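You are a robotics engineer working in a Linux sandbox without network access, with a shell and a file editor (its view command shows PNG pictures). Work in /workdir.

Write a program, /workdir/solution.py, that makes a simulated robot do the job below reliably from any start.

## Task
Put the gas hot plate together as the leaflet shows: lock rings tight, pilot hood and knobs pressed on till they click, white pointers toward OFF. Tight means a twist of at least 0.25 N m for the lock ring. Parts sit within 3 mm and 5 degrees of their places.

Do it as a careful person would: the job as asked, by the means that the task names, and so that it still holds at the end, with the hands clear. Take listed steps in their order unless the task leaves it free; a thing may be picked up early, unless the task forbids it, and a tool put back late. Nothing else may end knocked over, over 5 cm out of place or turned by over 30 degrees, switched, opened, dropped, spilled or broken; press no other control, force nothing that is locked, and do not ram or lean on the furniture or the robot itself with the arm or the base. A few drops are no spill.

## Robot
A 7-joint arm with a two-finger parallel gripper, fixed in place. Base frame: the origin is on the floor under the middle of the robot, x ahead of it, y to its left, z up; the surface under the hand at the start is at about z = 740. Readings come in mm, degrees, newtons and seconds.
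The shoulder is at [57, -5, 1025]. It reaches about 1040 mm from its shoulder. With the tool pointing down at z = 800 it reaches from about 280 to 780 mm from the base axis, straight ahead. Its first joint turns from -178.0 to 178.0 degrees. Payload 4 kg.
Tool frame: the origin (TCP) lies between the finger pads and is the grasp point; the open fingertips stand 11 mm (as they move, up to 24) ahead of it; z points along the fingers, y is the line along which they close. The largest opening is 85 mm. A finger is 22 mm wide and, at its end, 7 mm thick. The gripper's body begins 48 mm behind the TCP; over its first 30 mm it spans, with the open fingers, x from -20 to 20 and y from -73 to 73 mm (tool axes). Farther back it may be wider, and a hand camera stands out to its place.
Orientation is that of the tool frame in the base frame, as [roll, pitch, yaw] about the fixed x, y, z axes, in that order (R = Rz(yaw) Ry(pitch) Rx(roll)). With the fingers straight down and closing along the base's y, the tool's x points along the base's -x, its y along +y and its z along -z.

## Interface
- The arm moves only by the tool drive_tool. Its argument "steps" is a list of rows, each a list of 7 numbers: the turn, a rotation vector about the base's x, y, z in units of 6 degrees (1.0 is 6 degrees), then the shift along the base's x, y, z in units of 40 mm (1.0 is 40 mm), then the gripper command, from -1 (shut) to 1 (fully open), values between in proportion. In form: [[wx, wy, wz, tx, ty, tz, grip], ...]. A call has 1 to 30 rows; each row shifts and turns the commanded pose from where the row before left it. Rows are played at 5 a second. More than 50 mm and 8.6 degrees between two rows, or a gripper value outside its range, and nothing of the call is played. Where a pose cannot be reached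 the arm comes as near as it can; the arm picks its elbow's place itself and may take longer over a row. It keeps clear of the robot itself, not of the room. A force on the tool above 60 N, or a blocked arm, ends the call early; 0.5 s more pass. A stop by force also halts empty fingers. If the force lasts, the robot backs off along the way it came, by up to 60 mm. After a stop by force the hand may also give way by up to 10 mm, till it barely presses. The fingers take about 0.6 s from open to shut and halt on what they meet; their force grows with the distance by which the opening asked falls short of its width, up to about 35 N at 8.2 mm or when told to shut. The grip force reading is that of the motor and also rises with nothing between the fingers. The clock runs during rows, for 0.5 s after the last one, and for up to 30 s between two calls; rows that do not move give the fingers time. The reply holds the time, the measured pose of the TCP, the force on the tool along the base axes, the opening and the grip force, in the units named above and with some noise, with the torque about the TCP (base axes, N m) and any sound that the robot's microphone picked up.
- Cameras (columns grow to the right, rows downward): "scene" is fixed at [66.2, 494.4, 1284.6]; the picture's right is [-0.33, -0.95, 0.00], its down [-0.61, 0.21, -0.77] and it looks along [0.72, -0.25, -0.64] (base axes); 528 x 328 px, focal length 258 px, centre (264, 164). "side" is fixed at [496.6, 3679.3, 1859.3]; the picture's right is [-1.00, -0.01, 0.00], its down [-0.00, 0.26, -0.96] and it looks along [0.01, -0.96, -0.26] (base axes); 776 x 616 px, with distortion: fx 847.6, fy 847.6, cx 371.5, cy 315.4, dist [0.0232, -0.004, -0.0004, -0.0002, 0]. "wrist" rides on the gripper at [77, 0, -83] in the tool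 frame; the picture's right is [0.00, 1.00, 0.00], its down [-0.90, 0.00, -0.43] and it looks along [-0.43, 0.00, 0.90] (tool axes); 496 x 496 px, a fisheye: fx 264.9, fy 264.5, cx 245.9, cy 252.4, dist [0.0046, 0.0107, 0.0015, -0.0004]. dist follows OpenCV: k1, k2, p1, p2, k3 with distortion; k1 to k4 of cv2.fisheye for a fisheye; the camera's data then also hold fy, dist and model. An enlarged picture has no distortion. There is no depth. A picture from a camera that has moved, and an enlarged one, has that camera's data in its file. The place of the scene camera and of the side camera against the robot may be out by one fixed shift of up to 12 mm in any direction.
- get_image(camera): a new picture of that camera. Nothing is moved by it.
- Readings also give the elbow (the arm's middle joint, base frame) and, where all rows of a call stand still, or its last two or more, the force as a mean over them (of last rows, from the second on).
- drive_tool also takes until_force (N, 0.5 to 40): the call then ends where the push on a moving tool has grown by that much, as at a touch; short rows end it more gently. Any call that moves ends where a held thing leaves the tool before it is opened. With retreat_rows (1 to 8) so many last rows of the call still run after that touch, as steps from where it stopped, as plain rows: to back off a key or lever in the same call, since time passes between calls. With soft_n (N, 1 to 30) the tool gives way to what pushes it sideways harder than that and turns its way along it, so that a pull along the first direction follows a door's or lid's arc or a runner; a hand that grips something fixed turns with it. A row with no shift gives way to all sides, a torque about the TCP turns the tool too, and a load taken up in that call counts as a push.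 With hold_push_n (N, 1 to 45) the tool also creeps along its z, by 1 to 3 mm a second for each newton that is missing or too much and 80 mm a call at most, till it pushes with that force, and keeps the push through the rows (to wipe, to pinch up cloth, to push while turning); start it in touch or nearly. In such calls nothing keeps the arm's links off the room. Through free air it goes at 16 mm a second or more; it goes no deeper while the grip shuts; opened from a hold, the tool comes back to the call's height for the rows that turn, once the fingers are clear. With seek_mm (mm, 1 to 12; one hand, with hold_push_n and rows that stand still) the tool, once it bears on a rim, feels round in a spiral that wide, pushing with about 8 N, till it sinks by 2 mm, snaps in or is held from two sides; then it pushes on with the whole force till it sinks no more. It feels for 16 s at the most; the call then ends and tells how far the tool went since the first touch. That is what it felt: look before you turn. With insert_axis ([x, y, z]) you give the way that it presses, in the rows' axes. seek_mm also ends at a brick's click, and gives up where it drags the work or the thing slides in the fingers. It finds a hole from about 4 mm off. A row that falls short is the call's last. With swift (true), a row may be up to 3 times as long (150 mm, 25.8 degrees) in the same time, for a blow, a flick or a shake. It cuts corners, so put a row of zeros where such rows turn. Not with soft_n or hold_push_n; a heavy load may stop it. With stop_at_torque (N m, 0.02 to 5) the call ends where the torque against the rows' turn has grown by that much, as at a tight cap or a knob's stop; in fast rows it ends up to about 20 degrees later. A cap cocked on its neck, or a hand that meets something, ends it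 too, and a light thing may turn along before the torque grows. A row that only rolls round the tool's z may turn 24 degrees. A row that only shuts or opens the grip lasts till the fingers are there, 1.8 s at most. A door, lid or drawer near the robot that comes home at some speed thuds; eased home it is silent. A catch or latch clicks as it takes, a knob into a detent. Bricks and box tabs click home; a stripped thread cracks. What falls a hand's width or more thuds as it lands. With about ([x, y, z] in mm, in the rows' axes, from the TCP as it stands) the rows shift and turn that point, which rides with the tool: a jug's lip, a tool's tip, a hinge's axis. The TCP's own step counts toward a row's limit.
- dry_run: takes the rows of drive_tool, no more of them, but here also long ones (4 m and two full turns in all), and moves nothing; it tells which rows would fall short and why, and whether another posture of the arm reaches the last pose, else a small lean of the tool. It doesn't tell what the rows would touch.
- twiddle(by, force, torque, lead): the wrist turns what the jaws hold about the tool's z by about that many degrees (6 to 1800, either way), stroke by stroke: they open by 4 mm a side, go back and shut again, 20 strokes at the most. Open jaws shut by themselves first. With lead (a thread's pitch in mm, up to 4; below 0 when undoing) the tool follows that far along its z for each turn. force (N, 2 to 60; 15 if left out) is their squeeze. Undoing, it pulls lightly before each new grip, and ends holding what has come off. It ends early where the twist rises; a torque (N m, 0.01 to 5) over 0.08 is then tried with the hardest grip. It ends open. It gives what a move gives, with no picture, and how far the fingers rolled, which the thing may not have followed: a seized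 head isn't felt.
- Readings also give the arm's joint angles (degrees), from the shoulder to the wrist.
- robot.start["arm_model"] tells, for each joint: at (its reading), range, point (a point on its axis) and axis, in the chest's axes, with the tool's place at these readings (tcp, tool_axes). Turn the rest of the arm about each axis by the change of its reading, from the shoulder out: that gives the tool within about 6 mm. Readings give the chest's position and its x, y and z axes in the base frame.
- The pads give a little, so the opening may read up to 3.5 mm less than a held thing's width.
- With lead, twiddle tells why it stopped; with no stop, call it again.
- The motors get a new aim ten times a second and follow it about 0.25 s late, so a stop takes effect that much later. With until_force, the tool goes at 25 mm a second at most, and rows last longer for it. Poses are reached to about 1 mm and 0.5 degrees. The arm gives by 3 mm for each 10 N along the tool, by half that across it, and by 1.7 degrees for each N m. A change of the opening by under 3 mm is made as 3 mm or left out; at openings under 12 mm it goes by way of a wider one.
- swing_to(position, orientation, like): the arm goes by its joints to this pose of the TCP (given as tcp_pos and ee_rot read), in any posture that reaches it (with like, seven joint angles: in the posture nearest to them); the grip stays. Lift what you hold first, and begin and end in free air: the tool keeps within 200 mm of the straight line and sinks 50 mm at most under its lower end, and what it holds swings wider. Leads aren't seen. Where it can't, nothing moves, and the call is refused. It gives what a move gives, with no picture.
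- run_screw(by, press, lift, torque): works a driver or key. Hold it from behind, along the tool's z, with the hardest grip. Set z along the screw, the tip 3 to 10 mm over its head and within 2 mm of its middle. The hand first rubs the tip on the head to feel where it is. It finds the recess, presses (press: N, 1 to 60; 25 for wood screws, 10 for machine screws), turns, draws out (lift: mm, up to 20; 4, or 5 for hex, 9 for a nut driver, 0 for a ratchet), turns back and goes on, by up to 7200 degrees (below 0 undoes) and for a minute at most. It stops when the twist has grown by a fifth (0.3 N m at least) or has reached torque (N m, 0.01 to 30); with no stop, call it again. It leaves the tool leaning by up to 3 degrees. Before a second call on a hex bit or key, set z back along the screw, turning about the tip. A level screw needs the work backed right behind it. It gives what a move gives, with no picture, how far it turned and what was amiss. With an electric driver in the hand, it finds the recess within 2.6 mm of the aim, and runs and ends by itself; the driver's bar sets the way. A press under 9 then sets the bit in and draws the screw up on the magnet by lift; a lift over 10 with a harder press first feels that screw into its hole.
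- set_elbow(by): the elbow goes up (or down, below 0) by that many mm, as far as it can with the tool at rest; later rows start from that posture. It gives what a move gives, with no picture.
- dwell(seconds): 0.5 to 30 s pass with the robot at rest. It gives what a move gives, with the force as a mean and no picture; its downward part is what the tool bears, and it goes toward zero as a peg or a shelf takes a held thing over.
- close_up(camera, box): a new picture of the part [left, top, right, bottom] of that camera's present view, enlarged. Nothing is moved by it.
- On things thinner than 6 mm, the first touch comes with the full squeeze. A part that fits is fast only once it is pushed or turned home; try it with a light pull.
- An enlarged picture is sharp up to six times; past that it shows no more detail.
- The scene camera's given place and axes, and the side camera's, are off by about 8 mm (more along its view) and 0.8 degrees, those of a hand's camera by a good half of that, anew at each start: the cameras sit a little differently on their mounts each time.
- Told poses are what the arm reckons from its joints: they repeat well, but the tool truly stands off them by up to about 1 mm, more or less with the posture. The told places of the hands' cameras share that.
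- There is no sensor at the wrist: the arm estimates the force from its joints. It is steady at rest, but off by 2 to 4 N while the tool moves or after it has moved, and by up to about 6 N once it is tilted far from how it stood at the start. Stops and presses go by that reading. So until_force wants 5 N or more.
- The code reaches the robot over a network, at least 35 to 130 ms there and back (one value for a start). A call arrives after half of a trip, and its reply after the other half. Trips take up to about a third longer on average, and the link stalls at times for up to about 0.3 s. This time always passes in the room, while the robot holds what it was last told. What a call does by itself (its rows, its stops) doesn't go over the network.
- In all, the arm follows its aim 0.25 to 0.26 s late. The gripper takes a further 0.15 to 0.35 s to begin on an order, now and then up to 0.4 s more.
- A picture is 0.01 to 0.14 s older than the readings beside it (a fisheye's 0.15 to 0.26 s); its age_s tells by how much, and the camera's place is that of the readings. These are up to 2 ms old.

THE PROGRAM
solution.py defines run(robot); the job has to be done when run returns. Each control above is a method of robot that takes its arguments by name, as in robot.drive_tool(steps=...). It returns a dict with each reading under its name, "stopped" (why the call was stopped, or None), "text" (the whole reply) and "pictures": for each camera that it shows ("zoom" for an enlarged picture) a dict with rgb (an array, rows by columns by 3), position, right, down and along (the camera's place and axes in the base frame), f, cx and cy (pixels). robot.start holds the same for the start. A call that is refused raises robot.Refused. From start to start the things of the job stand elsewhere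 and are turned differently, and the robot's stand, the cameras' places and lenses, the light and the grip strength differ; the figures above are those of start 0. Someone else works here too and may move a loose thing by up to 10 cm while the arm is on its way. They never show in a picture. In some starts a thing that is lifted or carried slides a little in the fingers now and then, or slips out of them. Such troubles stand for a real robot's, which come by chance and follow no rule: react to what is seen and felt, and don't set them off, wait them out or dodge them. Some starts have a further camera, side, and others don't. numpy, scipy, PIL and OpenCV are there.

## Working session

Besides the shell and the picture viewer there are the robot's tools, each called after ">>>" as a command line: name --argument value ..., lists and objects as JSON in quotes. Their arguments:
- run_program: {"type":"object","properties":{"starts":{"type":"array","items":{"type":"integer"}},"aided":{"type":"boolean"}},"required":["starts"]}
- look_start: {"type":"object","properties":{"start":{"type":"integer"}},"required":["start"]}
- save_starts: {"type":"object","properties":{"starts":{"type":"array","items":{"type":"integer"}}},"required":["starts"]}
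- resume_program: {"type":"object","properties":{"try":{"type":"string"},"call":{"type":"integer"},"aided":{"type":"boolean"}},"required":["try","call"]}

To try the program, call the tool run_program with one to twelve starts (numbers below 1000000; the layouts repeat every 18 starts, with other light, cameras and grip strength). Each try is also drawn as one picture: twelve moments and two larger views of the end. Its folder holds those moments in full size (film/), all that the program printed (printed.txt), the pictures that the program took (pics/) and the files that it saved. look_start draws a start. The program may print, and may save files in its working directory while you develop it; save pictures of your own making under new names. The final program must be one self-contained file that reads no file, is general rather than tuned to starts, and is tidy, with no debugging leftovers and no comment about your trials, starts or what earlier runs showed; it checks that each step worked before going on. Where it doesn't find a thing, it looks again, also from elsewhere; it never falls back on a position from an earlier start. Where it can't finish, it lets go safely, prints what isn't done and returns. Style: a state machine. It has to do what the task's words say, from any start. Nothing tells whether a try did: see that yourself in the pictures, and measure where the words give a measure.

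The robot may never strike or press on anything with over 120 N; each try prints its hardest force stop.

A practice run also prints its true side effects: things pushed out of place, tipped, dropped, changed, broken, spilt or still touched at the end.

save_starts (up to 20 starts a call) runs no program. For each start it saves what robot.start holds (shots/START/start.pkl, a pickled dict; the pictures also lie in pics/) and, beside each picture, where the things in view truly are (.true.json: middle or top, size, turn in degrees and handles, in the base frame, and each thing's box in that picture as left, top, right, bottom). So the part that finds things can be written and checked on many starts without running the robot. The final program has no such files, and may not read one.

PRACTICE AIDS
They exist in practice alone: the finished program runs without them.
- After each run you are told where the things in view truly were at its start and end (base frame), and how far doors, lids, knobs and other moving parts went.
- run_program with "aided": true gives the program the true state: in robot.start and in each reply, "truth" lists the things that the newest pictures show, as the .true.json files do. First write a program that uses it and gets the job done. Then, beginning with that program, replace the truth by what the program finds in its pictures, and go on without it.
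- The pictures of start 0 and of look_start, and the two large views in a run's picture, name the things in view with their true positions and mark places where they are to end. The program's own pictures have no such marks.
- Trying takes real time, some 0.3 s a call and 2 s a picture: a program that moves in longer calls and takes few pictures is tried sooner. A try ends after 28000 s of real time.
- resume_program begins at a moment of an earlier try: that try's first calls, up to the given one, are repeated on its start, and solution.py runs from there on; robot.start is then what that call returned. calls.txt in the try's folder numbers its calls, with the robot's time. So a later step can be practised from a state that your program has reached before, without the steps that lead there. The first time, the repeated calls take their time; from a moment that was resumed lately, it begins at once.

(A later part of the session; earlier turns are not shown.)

View /tmp/s.png

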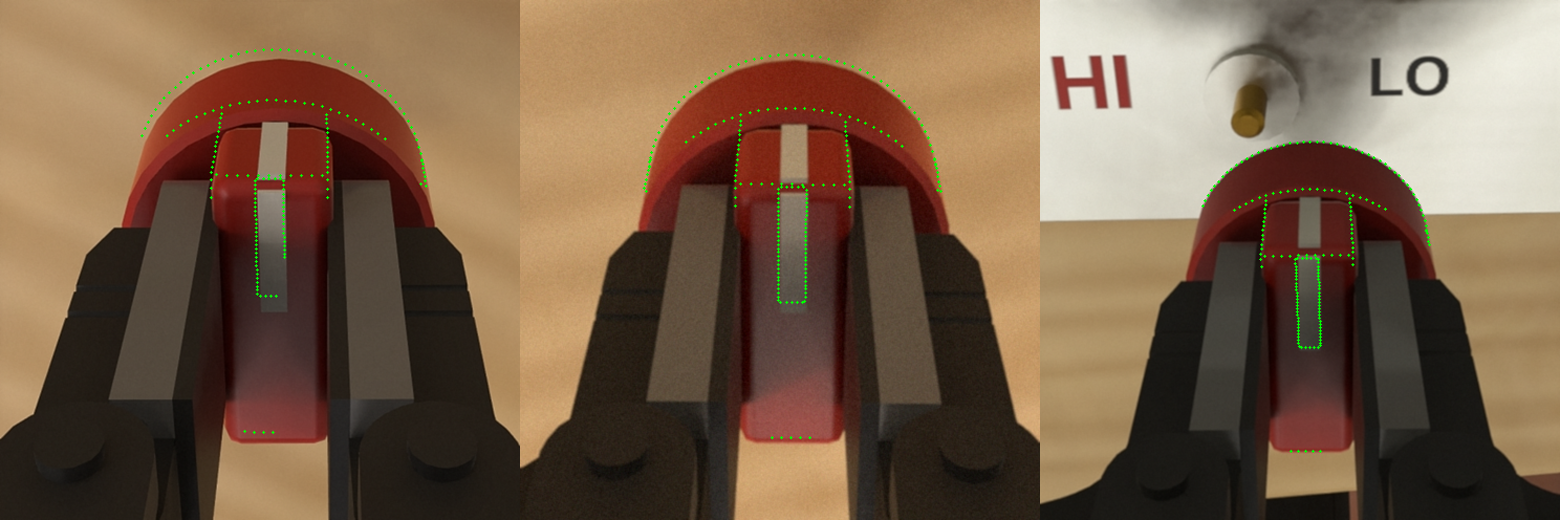

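```bash
cd /workdir; wc -l src/*.py dev/*; cat src/a_geom.py src/b_parts.py
```

```text
    214 src/a_geom.py
    179 src/b_parts.py
    216 src/c_vision.py
     93 src/d_plate.py
    180 src/e_find.py
    234 src/f_arm.py
    271 src/g_plan.py
    469 src/h_job.py
      3 dev/ba.pkl
     39 dev/ba.py
      3 dev/build.sh
     30 dev/core.py
     81 dev/dbg.py
     42 dev/dropexp.py
     15 dev/e1.py
     12 dev/e2.py
     14 dev/e3.py
     24 dev/e4.py
     70 dev/e5.py
     14 dev/e6.py
     86 dev/e7.py
      9 dev/ed.py
     18 dev/hoods.py
     25 dev/layouts.py
     58 dev/meas.py
     40 dev/meas2.py
     19 dev/sheet.py
      3 dev/show.py
      0 dev/src_v1
     17 dev/summ.py
     20 dev/texam.py
     22 dev/tfind.py
     19 dev/thold.py
     36 dev/tplan.py
     22 dev/ttumb.py
     17 dev/undef.py
    108 dev/xlib.py
   2722 total
"""Assembles the two-burner gas hot plate in the order of its leaflet.

Lengths are in mm and angles in degrees, in the base frame unless said otherwise.
"""
from collections import Counter
from copy import copy
from dataclasses import dataclass, replace
from enum import Enum, auto
from functools import lru_cache
from itertools import combinations, combinations_with_replacement, product

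import cv2
import numpy as np
from scipy.optimize import least_squares
from scipy.spatial.transform import Rotation


class Trouble(Exception):
    """A step did not go as it should; the state machine looks again."""


# ---------------------------------------------------------------- geometry

UP = np.array([0.0, 0.0, 1.0])


def rotation(vector):
    """The matrix of a rotation vector given in degrees."""
    return cv2.Rodrigues(np.radians(np.asarray(vector, float)))[0]


def rot_x(angle):
    return rotation([angle, 0, 0])


def rot_y(angle):
    return rotation([0, angle, 0])


def rot_z(angle):
    return rotation([0, 0, angle])


def turn_vector(matrix):
    return Rotation.from_matrix(matrix).as_rotvec(degrees=True)


def wrap(angle, period=360.0):
    return (angle + period / 2) % period - period / 2


def ramp(values, zero, one):
    return np.clip((values - zero) / (one - zero), 0, 1)


def bearing(vector):
    return float(np.degrees(np.arctan2(vector[1], vector[0])))


def angle_between(a, b):
    return float(np.degrees(np.arctan2(np.linalg.norm(np.cross(a, b)), np.dot(a, b))))


def length(vector):
    return float(np.linalg.norm(vector))


def flat_distance(a, b):
    return float(np.hypot(a[0] - b[0], a[1] - b[1]))


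class Pose:
    """A rigid placement; `pose @ x` applies it to another pose or to points."""

    def __init__(self, p=(0.0, 0.0, 0.0), R=None):
        self.p = np.array(p, float)
        self.R = np.eye(3) if R is None else np.array(R, float)

    def __matmul__(self, other):
        if isinstance(other, Pose):
            return Pose(self.p + self.R @ other.p, self.R @ other.R)
        return np.asarray(other, float) @ self.R.T + self.p

    def inverse(self):
        return Pose(-self.R.T @ self.p, self.R.T)

    def local(self, points):
        return (np.asarray(points, float) - self.p) @ self.R

    def shifted(self, shift):
        return Pose(self.p + shift, self.R)

    def turned(self, matrix, pivot):
        return Pose(pivot + matrix @ (self.p - pivot), matrix @ self.R)

    def turn_to(self, other):
        return turn_vector(other.R @ self.R.T)

    def toward(self, other, share):
        return Pose(self.p + share * (other.p - self.p), rotation(share * self.turn_to(other)) @ self.R)

    @property
    def yaw(self):
        return bearing(self.R[:, 0])

    @property
    def tilt(self):
        return angle_between(self.R[:, 2], UP)


def slab(start, way, low, high):
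    """Where segments (0 at their start, 1 at their end) enter and leave a slab."""
    way = np.where(np.abs(way) < 1e-9, 1e-9, way)
    first, second = (low - start) / way, (high - start) / way
    return np.minimum(first, second), np.maximum(first, second)


def line_points(a, b, spacing):
    a, b = np.asarray(a, float), np.asarray(b, float)
    count = max(1, int(length(b - a) / spacing))
    points = a + np.outer((np.arange(count) + 0.5) / count, b - a)
    return points, np.tile((b - a) / length(b - a), (count, 1))


class Tube:
    """An upright cylinder, hollow if it has a bore."""

    def __init__(self, radius, bottom, top, bore=0.0, at=(0.0, 0.0)):
        self.radius, self.bottom, self.top, self.bore = radius, bottom, top, bore
        self.at = np.array(at, float)

    def crossed(self, start, way, grow):
        enter, leave = slab(start[:, 2], way[:, 2], self.bottom - grow, self.top + grow)
        enter, leave = np.maximum(enter, 0), np.minimum(leave, 1)
        a, d = start[:, :2] - self.at, way[:, :2]
        closest = np.clip(-(a * d).sum(1) / np.maximum((d * d).sum(1), 1e-9), enter, leave)
        radii = [np.linalg.norm(a + d * t[:, None], axis=1) for t in (closest, enter, leave)]
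        return ((enter < leave) & (radii[0] < self.radius + grow)
                & (np.maximum(radii[1], radii[2]) > self.bore - grow if self.bore else True))

    def distance(self, points):
        radial = np.linalg.norm(points[..., :2] - self.at, axis=-1)
        across = radial - self.radius
        if self.bore:
            across = np.maximum(across, self.bore - radial)
        along = np.maximum(self.bottom - points[..., 2], points[..., 2] - self.top)
        return (np.hypot(np.maximum(across, 0), np.maximum(along, 0))
                + np.minimum(np.maximum(across, along), 0))

    def circle(self, radius, z, spacing):
        a = np.linspace(0, 2 * np.pi, max(12, int(2 * np.pi * radius / spacing)), endpoint=False)
        return (np.c_[self.at + radius * np.c_[np.cos(a), np.sin(a)], np.full(len(a), z)],
                np.c_[-np.sin(a), np.cos(a), 0 * a])

    def edges(self, eye, spacing):
        curves = [self.circle(r, z, spacing) for r in (self.radius, self.bore) if r
                  for z in (self.bottom, self.top)]
        way = eye[:2] - self.at
        if np.linalg.norm(way) > self.radius:
            half = np.arccos(self.radius / np.linalg.norm(way))
            for a in np.radians(bearing(way)) + np.array([-half, half]):
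                xy = self.at + self.radius * np.array([np.cos(a), np.sin(a)])
                curves.append(line_points([*xy, self.bottom], [*xy, self.top], spacing))
        return curves

    def skin(self, spacing):
        heights = np.linspace(self.bottom, self.top, 2 + int((self.top - self.bottom) / spacing))
        return np.vstack([self.circle(self.radius, z, spacing)[0] for z in heights])


class Box:
    """A block given by its ranges along the three axes."""

    def __init__(self, xs, ys, zs):
        self.low, self.high = np.sort(np.array([xs, ys, zs], float), axis=1).T

    def crossed(self, start, way, grow):
        enter, leave = slab(start, way, self.low - grow, self.high + grow)
        return np.maximum(enter.max(1), 0) < np.minimum(leave.min(1), 1)

    def distance(self, points):
        beyond = np.maximum(self.low - points, points - self.high)
        return np.linalg.norm(np.maximum(beyond, 0), axis=-1) + np.minimum(beyond.max(-1), 0)

    def edges(self, eye, spacing):
        corners = np.array([np.where(pick, self.high, self.low) for pick in np.ndindex(2, 2, 2)])
        return [line_points(a, b, spacing) for a, b in combinations(corners, 2) if (a != b).sum() == 1]

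    def skin(self, spacing):
        ticks = [np.linspace(a, b, 2 + int((b - a) / spacing)) for a, b in zip(self.low, self.high)]
        points = np.stack(np.meshgrid(*ticks), -1).reshape(-1, 3)
        return points[self.distance(points) > -1e-6]


class Mark:
    """A rectangle painted on a part, about the origin of its own frame."""

    def __init__(self, frame, wide, long):
        self.corners = frame @ (np.array([[1, 1, 0], [-1, 1, 0], [-1, -1, 0], [1, -1, 0]]) * [wide, long, 0] / 2)

    def edges(self, eye, spacing):
        return [line_points(a, b, spacing / 2) for a, b in zip(self.corners, np.roll(self.corners, 1, 0))]


def crossed(solids, start, end, grow=0.0):
    """Which of the segments from `start` to `end` pass through any of the solids."""
    start, end = np.broadcast_arrays(start, end)
    return np.any([solid.crossed(start, end - start, grow) for solid in solids], axis=0)


def clearance(solids, points):
    return np.min([solid.distance(points) for solid in solids], axis=0)


# ---------------------------------------------------------------- the hand's shape

def tip_reach(opening):
    """How far the fingertips stand ahead of the TCP."""
    return float(np.interp(opening, [0, 10, 25, 40, 55, 70, 85], [23.8, 24.3, 23.8, 22.3, 19.8, 16.0, 10.8]))


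def mirrored(blocks):
    return [Box((-wide, wide), side * np.array(ys), zs) for wide, ys, zs in blocks for side in (-1, 1)]


@lru_cache(maxsize=None)
def gripper_solids(opening):
    """The fingers, and the links with the palm, in the tool frame."""
    tip, half = tip_reach(opening), opening / 2
    fingers = mirrored([(11, (half, half + 7), (tip - 38, tip)), (9, (half + 7, half + 13.5), (tip - 38, tip - 7))])
    elbow = 61.5 + opening / 12
    links = mirrored([(19, (max(half - 2, 0), half + 22), (tip - 44, tip - 35)),
                      (19, (max(half - 2, 0), half + 32), (tip - 57, tip - 44)),
                      (19, (min(half, 12), max(half + 32, (half + 32 + elbow) / 2)), (tip - 70, tip - 57)),
                      (19, (min(half, 12), max(half + 32, elbow)), (-95, tip - 70))])
    return fingers, links + [Box((-20, 20), (-38, 38), (-90, -48))]


def hand_hides(points, eye, opening, grow=2.0):
    """Which points the gripper hides from the eye; all in the tool frame."""
    fingers, links = gripper_solids(round(opening))
    return crossed(fingers + links, points, eye, grow)


@lru_cache(maxsize=None)
def hand_points(opening):
    """Points on the fingers, and on the hand's body with its camera and the wrist."""
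    fingers, links = gripper_solids(opening)
    body = [Tube(40, -180, -85), Tube(48, -360, -180), Box((-58, -38), (-19, 19), (-135, -88)),
            Box((62, 98), (-16, 16), (-122, -78)), Box((30, 84), (-48, 48), (-176, -130))]
    return (np.vstack([solid.skin(6) for solid in fingers]),
            np.vstack([solid.skin(12) for solid in links] + [solid.skin(18) for solid in body]))


# ---------------------------------------------------------------- the kit

ALL_ROUND = tuple(range(0, 360, 15))


@dataclass(frozen=True)
class Grip:
    """A patch of a part for the pads, which close along y of `frame` once that is turned by one of `turns`."""
    width: float
    zs: tuple
    xs: tuple = (0.0, 0.0)
    y: float = 0.0
    turns: tuple = ALL_ROUND
    steady: bool = True       # whether the part can be fitted from this grip
    frame: Pose = Pose()


@dataclass(eq=False)
class Kind:
    """A sort of part. Its frame has z up the assembled part and the origin at its lowest point."""
    name: str
    solids: list
    spacing: float = 1.5      # between the edge points that are looked for
    colour: str = "grey"
    level: float = 0.0        # height of the section by which it is known from above
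    grips: tuple = ()
    symmetry: float = 0.0     # the turn that maps it on itself; 0 for any
    marks: tuple = ()
    tilts: tuple = tuple(range(0, 181, 15))   # at which it may come to lie; at the first it is laid out

    def __post_init__(self):
        self.skin = np.vstack([solid.skin(8) for solid in self.solids])
        self.top = float(self.skin[:, 2].max())
        self.middle = UP * self.top / 2
        self.radius = float(np.abs(self.skin[:, :2]).max())
        self.extent = float(np.linalg.norm(self.skin - self.middle, axis=1).max())
        self.large = self.radius > 50


@dataclass(eq=False)
class Thing:
    """A part at a pose, with the score of its sighting and the doubt about its place."""
    kind: Kind
    pose: Pose
    score: float = 1.0
    doubt: float = 0.0
    tumbled: bool = False     # whether it may lie otherwise than it was laid out

    @property
    def middle(self):
        return self.pose @ self.kind.middle

    @property
    def skin(self):
        return self.pose @ self.kind.skin


def grate_solids():
    solids, whole = [], (-72.75, 72.75)
    for side in (-1, 1):
        bar, prong = (side * 65.25, side * 72.75), (side * 22.7, side * 72.75)
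        solids += [Box(whole, bar, (48.1, 56.2)), Box(bar, whole, (48.1, 56.2)),
                   Box(prong, (-3.25, 3.25), (52.3, 62)), Box((-3.25, 3.25), prong, (52.3, 62))]
        solids += [Tube(4.8, 0, 48.1, at=(side * 69, y)) for y in (-69, 69)]
    return solids


def head_kind(name, radius, spigot):
    return Kind(name, [Tube(radius, 12, 24, bore=8.5), Tube(spigot, 0, 16)], level=15.9,
                grips=(Grip(2 * radius, (11.5, 24)),))


def cap_kind(name, radius):
    return Kind(name, [Tube(radius, 7.2, 14.4), Tube(8, 0, 7.2)], colour="dark", level=11,
                grips=(Grip(2 * radius, (7, 14.4)),))


HOOD = Kind("pilot hood", [Tube(9, 0, 19), Tube(4.4, -0.05, 0), Tube(6, 21.95, 22)], 0.7, "grey", 12,
            (Grip(18, (-1.5, 18)),
             Grip(22, (-7.5, 6), turns=(0, 180), steady=False, frame=Pose(11 * UP, rot_x(90) @ rot_y(90)))), 60,
            tuple(Mark(Pose(R=rot_z(turn)) @ Pose([0, 9.3, 12.5], rot_x(90)), 2, 5) for turn in range(0, 360, 60)),
            (90, 0, 180))
BOWL = Kind("drip bowl", [Tube(60.9, 0, 17, bore=58.2), Tube(60.9, 0, 3, bore=17.6)], 2.5, "dark", 2.9,
            tuple(Grip(2.7, (5, 17), y=side * 59.5) for side in (-1, 1)), tilts=tuple(range(0, 91, 10)))
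RING = Kind("lock ring", [Tube(24, 0, 12, bore=17.3)], 1.5, "brass", 8, (Grip(48, (2, 12)),),
            tilts=tuple(range(0, 91, 15)))
LARGE_HEAD, SMALL_HEAD = head_kind("large burner head", 28, 12), head_kind("small burner head", 21, 8.5)
LARGE_CAP, SMALL_CAP = cap_kind("large burner cap", 29), cap_kind("small burner cap", 22)
GRATE = Kind("pan grate", grate_solids(), 2.5, "dark", 54,
             tuple(Grip(6.5, (52.5, 62), (side * 24, side * 44), turns=(0, 90, 180, 270)) for side in (-1, 1)), 90,
             tilts=(0, 10, 20, 30, 40))
KNOB = Kind("gas knob", [Tube(18, 0, 13.6), Tube(3.2, -0.05, 0), Box((-5.7, 5.7), (-16.3, 16.3), (13, 26.7))],
            1.0, "red", 13,
            (*(Grip(11.5, (14.6, 26.7), (-10, 10), turns=(turn,)) for turn in (90, 270)),
             Grip(36, (2, 13.6), steady=False)), 360,
            (Mark(Pose([0, 9, 26.8]), 2.8, 14),), (0, 20, 90, 131, 180))

# The plate's frame: origin under the pilot pin on the top face, the knobs on the side of -y.
PLATE_HEIGHT = 70.0
BURNER_X = 92.0
STEM_Y = -112.0
HOLE_RADIUS = 5.5
LEG_HOLES = [(x, y) for x in (-69, 69) for y in (-69, 69)]
HOLES = np.array([[side * BURNER_X + x, y, 0] for side in (-1, 1) for x, y in LEG_HOLES])
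PLATE_TOP = Kind("top", [Box((-180, 180), (-140, 86), (-1, 0))], 4)
PLATE = Kind("hot plate", [Box((-180, 180), (-140, 86), (-PLATE_HEIGHT, 0)),
                           Box((-180, 180), (86, 102), (-PLATE_HEIGHT, -20))])
PIN = Kind("pilot pin", [Tube(8, 0, 4), Tube(3.5, 4, 17)], 0.7)
LARGE_POST, SMALL_POST = (Kind("burner post", [Tube(17, 0, 22, bore=bore)]) for bore in (12.4, 9.1))
STEM = Kind("valve stem", [Tube(9, 0, 3), Tube(3, 3, 13.5)], 0.7)
LEAFLET_ROOM = Kind("room for the leaflet", [Box((-260, 260), (0, 160), (0, 300))])
SOCKETS = Kind("leg holes", [Tube(HOLE_RADIUS, -0.05, 0, at=at) for at in LEG_HOLES], 1.0, symmetry=90)


@dataclass(frozen=True)
class Step:
    """A part and where it goes: onto a socket at `place`, which it meets `entry` above its seat."""
    kind: Kind
    socket: Kind
    place: tuple
    seat: float               # above the socket's origin
    entry: float
    slack: float = 2.0        # how far above its seat it may come to rest before it is made fast
    clicks: bool = False
    turns: tuple = ALL_ROUND  # the ways round that the part may go on


def leaflet_steps():
    """The large burner is the left one as seen from the knobs."""
    burners = (-BURNER_X, LARGE_POST, LARGE_HEAD, LARGE_CAP), (BURNER_X, SMALL_POST, SMALL_HEAD, SMALL_CAP)
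    return [Step(HOOD, PIN, (0, 0, 0), 4, 13, 7, clicks=True),
            *(Step(BOWL, post, (x, 0, 0), 0, 22) for x, post, _, _ in burners),
            *(Step(RING, post, (x, 0, 0), 3, 19, 13) for x, post, _, _ in burners),
            *(Step(head, post, (x, 0, 0), 10, 12) for x, post, head, _ in burners),
            *(Step(cap, head, (x, 0, 10), 17, 7) for x, _, head, cap in burners),
            *(Step(GRATE, SOCKETS, (x, 0, 0), -8, 8, turns=(0, 90, 180, 270)) for x, *_ in burners),
            *(Step(KNOB, STEM, (x, STEM_Y, 0), 3.5, 10, 6, clicks=True, turns=(0,)) for x, *_ in burners)]

wc: dev/src_v1: Is a directory
```

```bash
cd /workdir; cat src/c_vision.py src/d_plate.py
```

```text
# ---------------------------------------------------------------- pictures

NOMINAL_MOUNT = Pose([77.0, 0.0, -83.0], rot_y(-25.5) @ rot_z(90))


class Lens:
    """Projection of a pinhole or fisheye picture; a pixel's centre has whole coordinates."""

    def __init__(self, picture):
        self.focal = np.array([picture["f"], picture.get("fy", picture["f"])], float)
        self.centre = np.array([picture["cx"], picture["cy"]], float) - 0.5
        self.fisheye = np.array(picture["dist"], float) if picture.get("model") == "fisheye" else None

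    def stretch(self, angle):
        return 1 + sum(k * angle ** (2 * i + 2) for i, k in enumerate(self.fisheye))

    def project(self, points):
        if self.fisheye is None:
            return self.centre + self.focal * points[..., :2] / np.maximum(points[..., 2:], 1e-3)
        off_axis = np.maximum(np.linalg.norm(points[..., :2], axis=-1, keepdims=True), 1e-9)
        angle = np.arctan2(off_axis, points[..., 2:])
        return self.centre + self.focal * points[..., :2] / off_axis * angle * self.stretch(angle)

    def rays(self, pixels):
        xy = (np.asarray(pixels, float) - self.centre) / self.focal
        size = np.maximum(np.linalg.norm(xy, axis=-1, keepdims=True), 1e-9)
        angle = np.arctan(size)
        if self.fisheye is not None:
            for _ in range(6):
                angle = size / self.stretch(angle)
        return np.concatenate([xy / size * np.sin(angle), np.cos(angle)], -1)


class View:
    """A picture of the hand's camera with the tool pose and opening at which it was taken."""

    def __init__(self, picture, tool, opening, mount):
        self.rgb = np.asarray(picture["rgb"], np.float32)
        self.lens = Lens(picture)
        self.tool, self.opening, self.camera = tool, opening, tool @ mount
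        self.blockers = []

    def behind(self, things):
        """The same view, for what may be hidden by these things."""
        view = copy(self)
        view.blockers = things
        return view

    def project(self, points):
        return self.lens.project(self.camera.local(points))

    def on_plane(self, pixels, height):
        rays = self.lens.rays(pixels) @ self.camera.R.T
        return self.camera.p + rays * (height - self.camera.p[2]) / np.minimum(rays[..., 2:], -1e-3)

    def sample(self, pixels):
        pixels = np.asarray(pixels, np.float32)
        return cv2.remap(self.rgb, pixels[..., 0], pixels[..., 1], cv2.INTER_LINEAR,
                         borderMode=cv2.BORDER_REPLICATE)

    def colours(self, points):
        return self.sample(self.project(points)[None])[0]

    def sees(self, points, grow=2.0):
        """Which points lie in the picture and are not hidden by the hand or a blocker."""
        pixels = self.project(points)
        inside = np.all((pixels > 3) & (pixels < np.array(self.rgb.shape[1::-1]) - 4), axis=1)
        if self.lens.fisheye is not None:
            inside &= np.linalg.norm(pixels - self.lens.centre, axis=1) < 1.06 * self.lens.focal[0]
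        for thing in self.blockers:
            inside &= ~crossed(thing.kind.solids, thing.pose.local(points), thing.pose.local(self.camera.p), -0.3)
        return inside & ~hand_hides(self.tool.local(points), self.tool.local(self.camera.p), self.opening, grow)

    def pixel_size(self, point):
        local = self.camera.local(point)
        return (local[2] if self.lens.fisheye is None else np.linalg.norm(local)) / self.lens.focal[0]


# ---------------------------------------------------------------- fitting shapes to edges

def visible_edges(view, kind, pose):
    """Points and directions, in the kind's frame, of the edges that the view shows.

    For a dark kind only the outline counts; its directions have the background on their left.
    """
    eye = pose.local(view.camera.p)
    curves = [curve for shape in (*kind.solids, *kind.marks) for curve in shape.edges(eye, kind.spacing)]
    points, tangents = (np.vstack(column) for column in zip(*curves))
    keep = ~crossed(kind.solids, points, eye, -0.12)
    points, tangents = points[keep], tangents[keep]
    if kind.colour == "dark":
        across = np.cross(tangents, points - eye)
        across /= np.maximum(np.linalg.norm(across, axis=1, keepdims=True), 1e-9)
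        left, right = (np.any([crossed(kind.solids, eye, eye + 3 * (points + side * gap * across - eye))
                               for gap in (0.3, 1.2)], axis=0) for side in (1, -1))
        tangents = np.where(left[:, None], -tangents, tangents)
        points, tangents = points[left != right], tangents[left != right]
    keep = view.sees(pose @ points)
    return points[keep], tangents[keep]


def edge_pixels(view, pose, points, tangents):
    """Where edge points show, and the edges' directions in the picture."""
    pixels = view.project(pose @ points)
    along = view.project(pose @ (points + 0.2 * tangents)) - pixels
    return pixels, along / np.maximum(np.linalg.norm(along, axis=1, keepdims=True), 1e-9)


class EdgeMatch:
    """The picture's edges that lie next to those of a shape, `reach` away at most."""

    def __init__(self, view, kind, pose, reach):
        self.view, self.size = view, view.pixel_size(pose @ kind.middle)
        self.points, tangents = visible_edges(view, kind, pose)
        pixels, along = edge_pixels(view, pose, self.points, tangents)
        self.normals = along[:, ::-1] * [1, -1]
        window = reach / self.size
        offsets = np.arange(-np.ceil(window) - 1.25, np.ceil(window) + 1.3, 0.25)
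        lines = pixels[:, None] + self.normals[:, None] * offsets[:, None]
        strength = self.profiles(kind, lines, along) if len(lines) else np.zeros((0, len(offsets) - 10))
        peaks = np.zeros_like(strength)
        peaks[:, 1:-1] = strength[:, 1:-1] * (strength[:, 1:-1] >= np.maximum(strength[:, :-2], strength[:, 2:]))
        best = np.argmax(np.sqrt(peaks) * np.exp(-0.5 * (offsets[5:-5] / window) ** 2), axis=1)
        self.strength = peaks[np.arange(len(best)), best]
        self.targets = lines[np.arange(len(best)), best + 5]

    def profiles(self, kind, lines, along):
        """How much more the colour changes down each of the lines than across it."""
        strands = [cv2.GaussianBlur(self.view.sample(lines + step * along[:, None]), (7, 1), 1.5)
                   for step in (-1.5, -0.5, 0.5, 1.5)]
        colours = sum(strands) / 4
        change, slant = colours[:, 10:] - colours[:, :-10], (strands[3] - strands[0])[:, 5:-5]
        if kind.colour == "dark":
            return np.maximum(change.mean(2) - np.abs(slant.mean(2)) / 2, 0) * 100 / (colours[:, 10:].mean(2) + 40)
        return np.maximum(np.linalg.norm(change, axis=2) - np.linalg.norm(slant, axis=2) / 2, 0) / np.sqrt(3)

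    def misses(self, pose):
        return ((self.view.project(pose @ self.points) - self.targets) * self.normals).sum(1) * self.size


@dataclass
class Fit:
    """A fitted pose, and the share of its edges that the pictures bear out."""
    pose: Pose
    support: float


def fit_shape(views, kind, guess, spread, reach, axes=np.eye(3), pivot=None):
    """Moves a shape from a guess until its edges lie on those of the pictures.

    `spread` is how far it may plausibly shift along and turn about `axes` (six numbers), and
    `reach` how far from the guess its edges are looked for at first.
    """
    pivot = guess @ kind.middle if pivot is None else pivot
    spread = np.maximum(np.asarray(spread, float), 1e-4)

    def moved(values):
        return guess.turned(rotation(axes @ values[3:]), pivot).shifted(axes @ values[:3])

    def misses(values):
        pose = moved(values)
        return np.concatenate([match.misses(pose) for match in matches])

    x, fine = np.zeros(6), max(0.5, *(2 * view.pixel_size(pivot) for view in views))
    for window in np.geomspace(max(reach, fine), fine, 6):
        matches = [EdgeMatch(view, kind, moved(x), window) for view in views]
        strength = np.concatenate([match.strength for match in matches])
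        if len(strength) < 10:
            return Fit(guess, 0.0)
        start = misses(x)
        slope = np.column_stack([(misses(x + 0.01 * e) - start) / 0.01 for e in np.eye(6)])
        for _ in range(4):
            miss = misses(x)
            weight = ramp(strength, 3, 18) / (1 + (miss / (0.3 * window)) ** 2) ** 2 / window ** 2
            x -= np.linalg.solve(slope.T @ (slope * weight[:, None]) + np.diag(spread ** -2),
                                 slope.T @ (miss * weight) + x / spread ** 2)
    return Fit(moved(x), float(np.mean((np.abs(misses(x)) < 0.6 * fine) * ramp(strength, 3, 9))))


class EdgeMap:
    """A picture's edges, sorted by direction and widened, to try many poses of a kind quickly."""

    def __init__(self, view, kind, point, reach):
        self.view, self.kind = view, kind
        self.scale = min(1.0, 50 * view.pixel_size(point) / kind.extent)
        image = cv2.resize(view.rgb, None, fx=self.scale, fy=self.scale, interpolation=cv2.INTER_AREA)
        image = cv2.GaussianBlur(image, (0, 0), 0.6)
        right, down = (cv2.Sobel(image, -1, *order) / 6 for order in ((1, 0), (0, 1)))
        self.border = 2 * int(reach / view.pixel_size(point) * self.scale / 2 + 1)
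        layers = []
        for angle in np.radians(range(0, 180, 15)):
            along, across = (np.linalg.norm(right * np.cos(a) + down * np.sin(a), axis=2)
                             for a in (angle, angle + np.pi / 2))
            sure = ramp(across - 2 * along, 2, 14).astype(np.float32)
            wide = np.max([share * cv2.dilate(sure, np.ones((size, size)))
                           for size, share in ((1, 1), (3, 0.85), (5, 0.65), (9, 0.4))], axis=0)
            layers.append(np.pad(wide, self.border))
        self.layers = np.array(layers)
        self.shifts = np.array(list(product(range(-self.border, self.border + 1, 2), repeat=2)))

    def place(self, pose):
        """The pose, shifted on its level to where it meets most edges, with the share that it meets."""
        points, tangents = visible_edges(self.view, self.kind, pose)
        if len(points) < 10:
            return Fit(pose, 0.0)
        every = 1 + len(points) // 160
        pixels, along = edge_pixels(self.view, pose, points[::every], tangents[::every])
        directions = np.round(np.degrees(np.arctan2(along[:, 1], along[:, 0])) / 15).astype(int) % 12
        columns, rows = ((pixels + 0.5) * self.scale).astype(int).T + self.border
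        cells = np.ravel_multi_index((directions, rows, columns), self.layers.shape)
        scores = self.layers.take(cells[:, None] + self.shifts @ [1, self.layers.shape[2]], mode="clip").mean(0)
        middle = pose @ self.kind.middle
        pixel = self.view.project(middle) + self.shifts[scores.argmax()] / self.scale
        return Fit(pose.shifted(self.view.on_plane(pixel, middle[2]) - middle), float(scores.max()))


# ---------------------------------------------------------------- the plate and the camera's mount

def plan_view(view, centre, half, step):
    """The picture as seen from above on the level of `centre`, and each pixel's place."""
    ticks = np.arange(-half, half + step / 2, step)
    points = centre + np.stack([*np.meshgrid(ticks, ticks), np.zeros((len(ticks),) * 2)], -1)
    return view.sample(view.project(points)), points


def dark_spots(view, centre, half, step):
    """Centres of the round dark spots that are as large as the plate's holes."""
    image, points = plan_view(view, centre, half, step)
    grey = image.mean(2)
    size = int(16 / step) | 1
    ground = cv2.morphologyEx(grey, cv2.MORPH_CLOSE, cv2.getStructuringElement(cv2.MORPH_ELLIPSE, (size, size)))
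    darkest = cv2.erode(grey, np.ones((size, size), np.uint8))
    mask = (grey < (ground + darkest) / 2) & (darkest < 0.62 * ground) & (ground > 55)
    count, labels, stats, _ = cv2.connectedComponentsWithStats(mask.astype(np.uint8))
    spots = []
    for index in range(1, count):
        wide, high, area = stats[index, 2] * step, stats[index, 3] * step, stats[index, 4] * step ** 2
        slack = 1.5 + step
        if max(abs(wide - 2 * HOLE_RADIUS), abs(high - 2 * HOLE_RADIUS)) <= slack and area > 0.68 * wide * high:
            spots.append(points[labels == index].mean(0))
    return np.array(spots).reshape(-1, 3)


def find_plate(view, height):
    """The plate's pose from the pattern of its holes, or None."""
    ahead = view.on_plane(view.lens.centre - [0, 60], height)
    spots = dark_spots(view, ahead, 380, 1.0)
    best, best_count = None, 5
    for a, b in combinations(spots, 2):
        for i, j in combinations(range(len(HOLES)), 2):
            span = length(HOLES[j] - HOLES[i])
            if span > 100 and abs(length(b - a) / span - 1) < 0.06:
                turn = rot_z(bearing(b - a) - bearing(HOLES[j] - HOLES[i]))
                pose = Pose((a + b) / 2 - turn @ (HOLES[i] + HOLES[j]) / 2, turn)
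                gaps = np.linalg.norm((pose @ HOLES)[:, None] - spots, axis=2).min(1)
                count = np.sum(1 - gaps[gaps < 9] / 72)
                if count > best_count:
                    best, best_count = pose, count
    return best


def hole_sightings(view, plate, slack):
    """Pairs of a hole (plate frame) and the pixel at which it shows."""
    sightings = []
    for hole in HOLES[view.sees(plate @ HOLES, HOLE_RADIUS)]:
        spots = dark_spots(view, plate @ hole, slack + 10, 0.25)
        if len(spots) == 1 and flat_distance(spots[0], plate @ hole) < slack:
            sightings.append((hole, view.project(spots[0])))
    return sightings


def plate_moved(plate, change):
    return Pose(plate.p + change[:3], rot_z(change[3]) @ plate.R)


def calibrate(views, plate, mount, trust):
    """Refines the camera's mount and the plate's pose; `trust` weighs the height that is given for it."""
    def mount_moved(change):
        return Pose(mount.p + change[:3], rotation(change[3:]) @ mount.R)

    x, sightings, misses = np.zeros(10), [], np.ones(1)
    for slack in (18, 5):
        for view in views:
            view.camera = view.tool @ mount_moved(x[:6])
        sightings = [(view, *seen) for view in views
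                     for seen in hole_sightings(view, plate_moved(plate, x[6:]), slack)]
        if len(sightings) < 20:
            raise Trouble("too few of the plate's holes show")

        def residuals(values):
            new_mount, new_plate = mount_moved(values[:6]), plate_moved(plate, values[6:])
            return np.concatenate([view.lens.project((view.tool @ new_mount).local(new_plate @ hole)) - pixel
                                   for view, hole, pixel in sightings] + [np.full(8, trust * values[8])])

        result = least_squares(residuals, x, loss="soft_l1", f_scale=0.5)
        x, misses = result.x, result.fun
    if np.median(np.abs(misses)) > 0.8:
        raise Trouble("the pictures of the plate do not agree")
    for view in views:
        view.camera = view.tool @ mount_moved(x[:6])
    return mount_moved(x[:6]), plate_moved(plate, x[6:])


def face_plate(views, plate):
    """Of the two poses that fit the holes, the one whose outline the pictures bear out."""
    return max((plate, plate @ Pose(R=rot_z(180))),
               key=lambda pose: fit_shape(views, PLATE_TOP, pose, np.zeros(6), 1.0).support)
```

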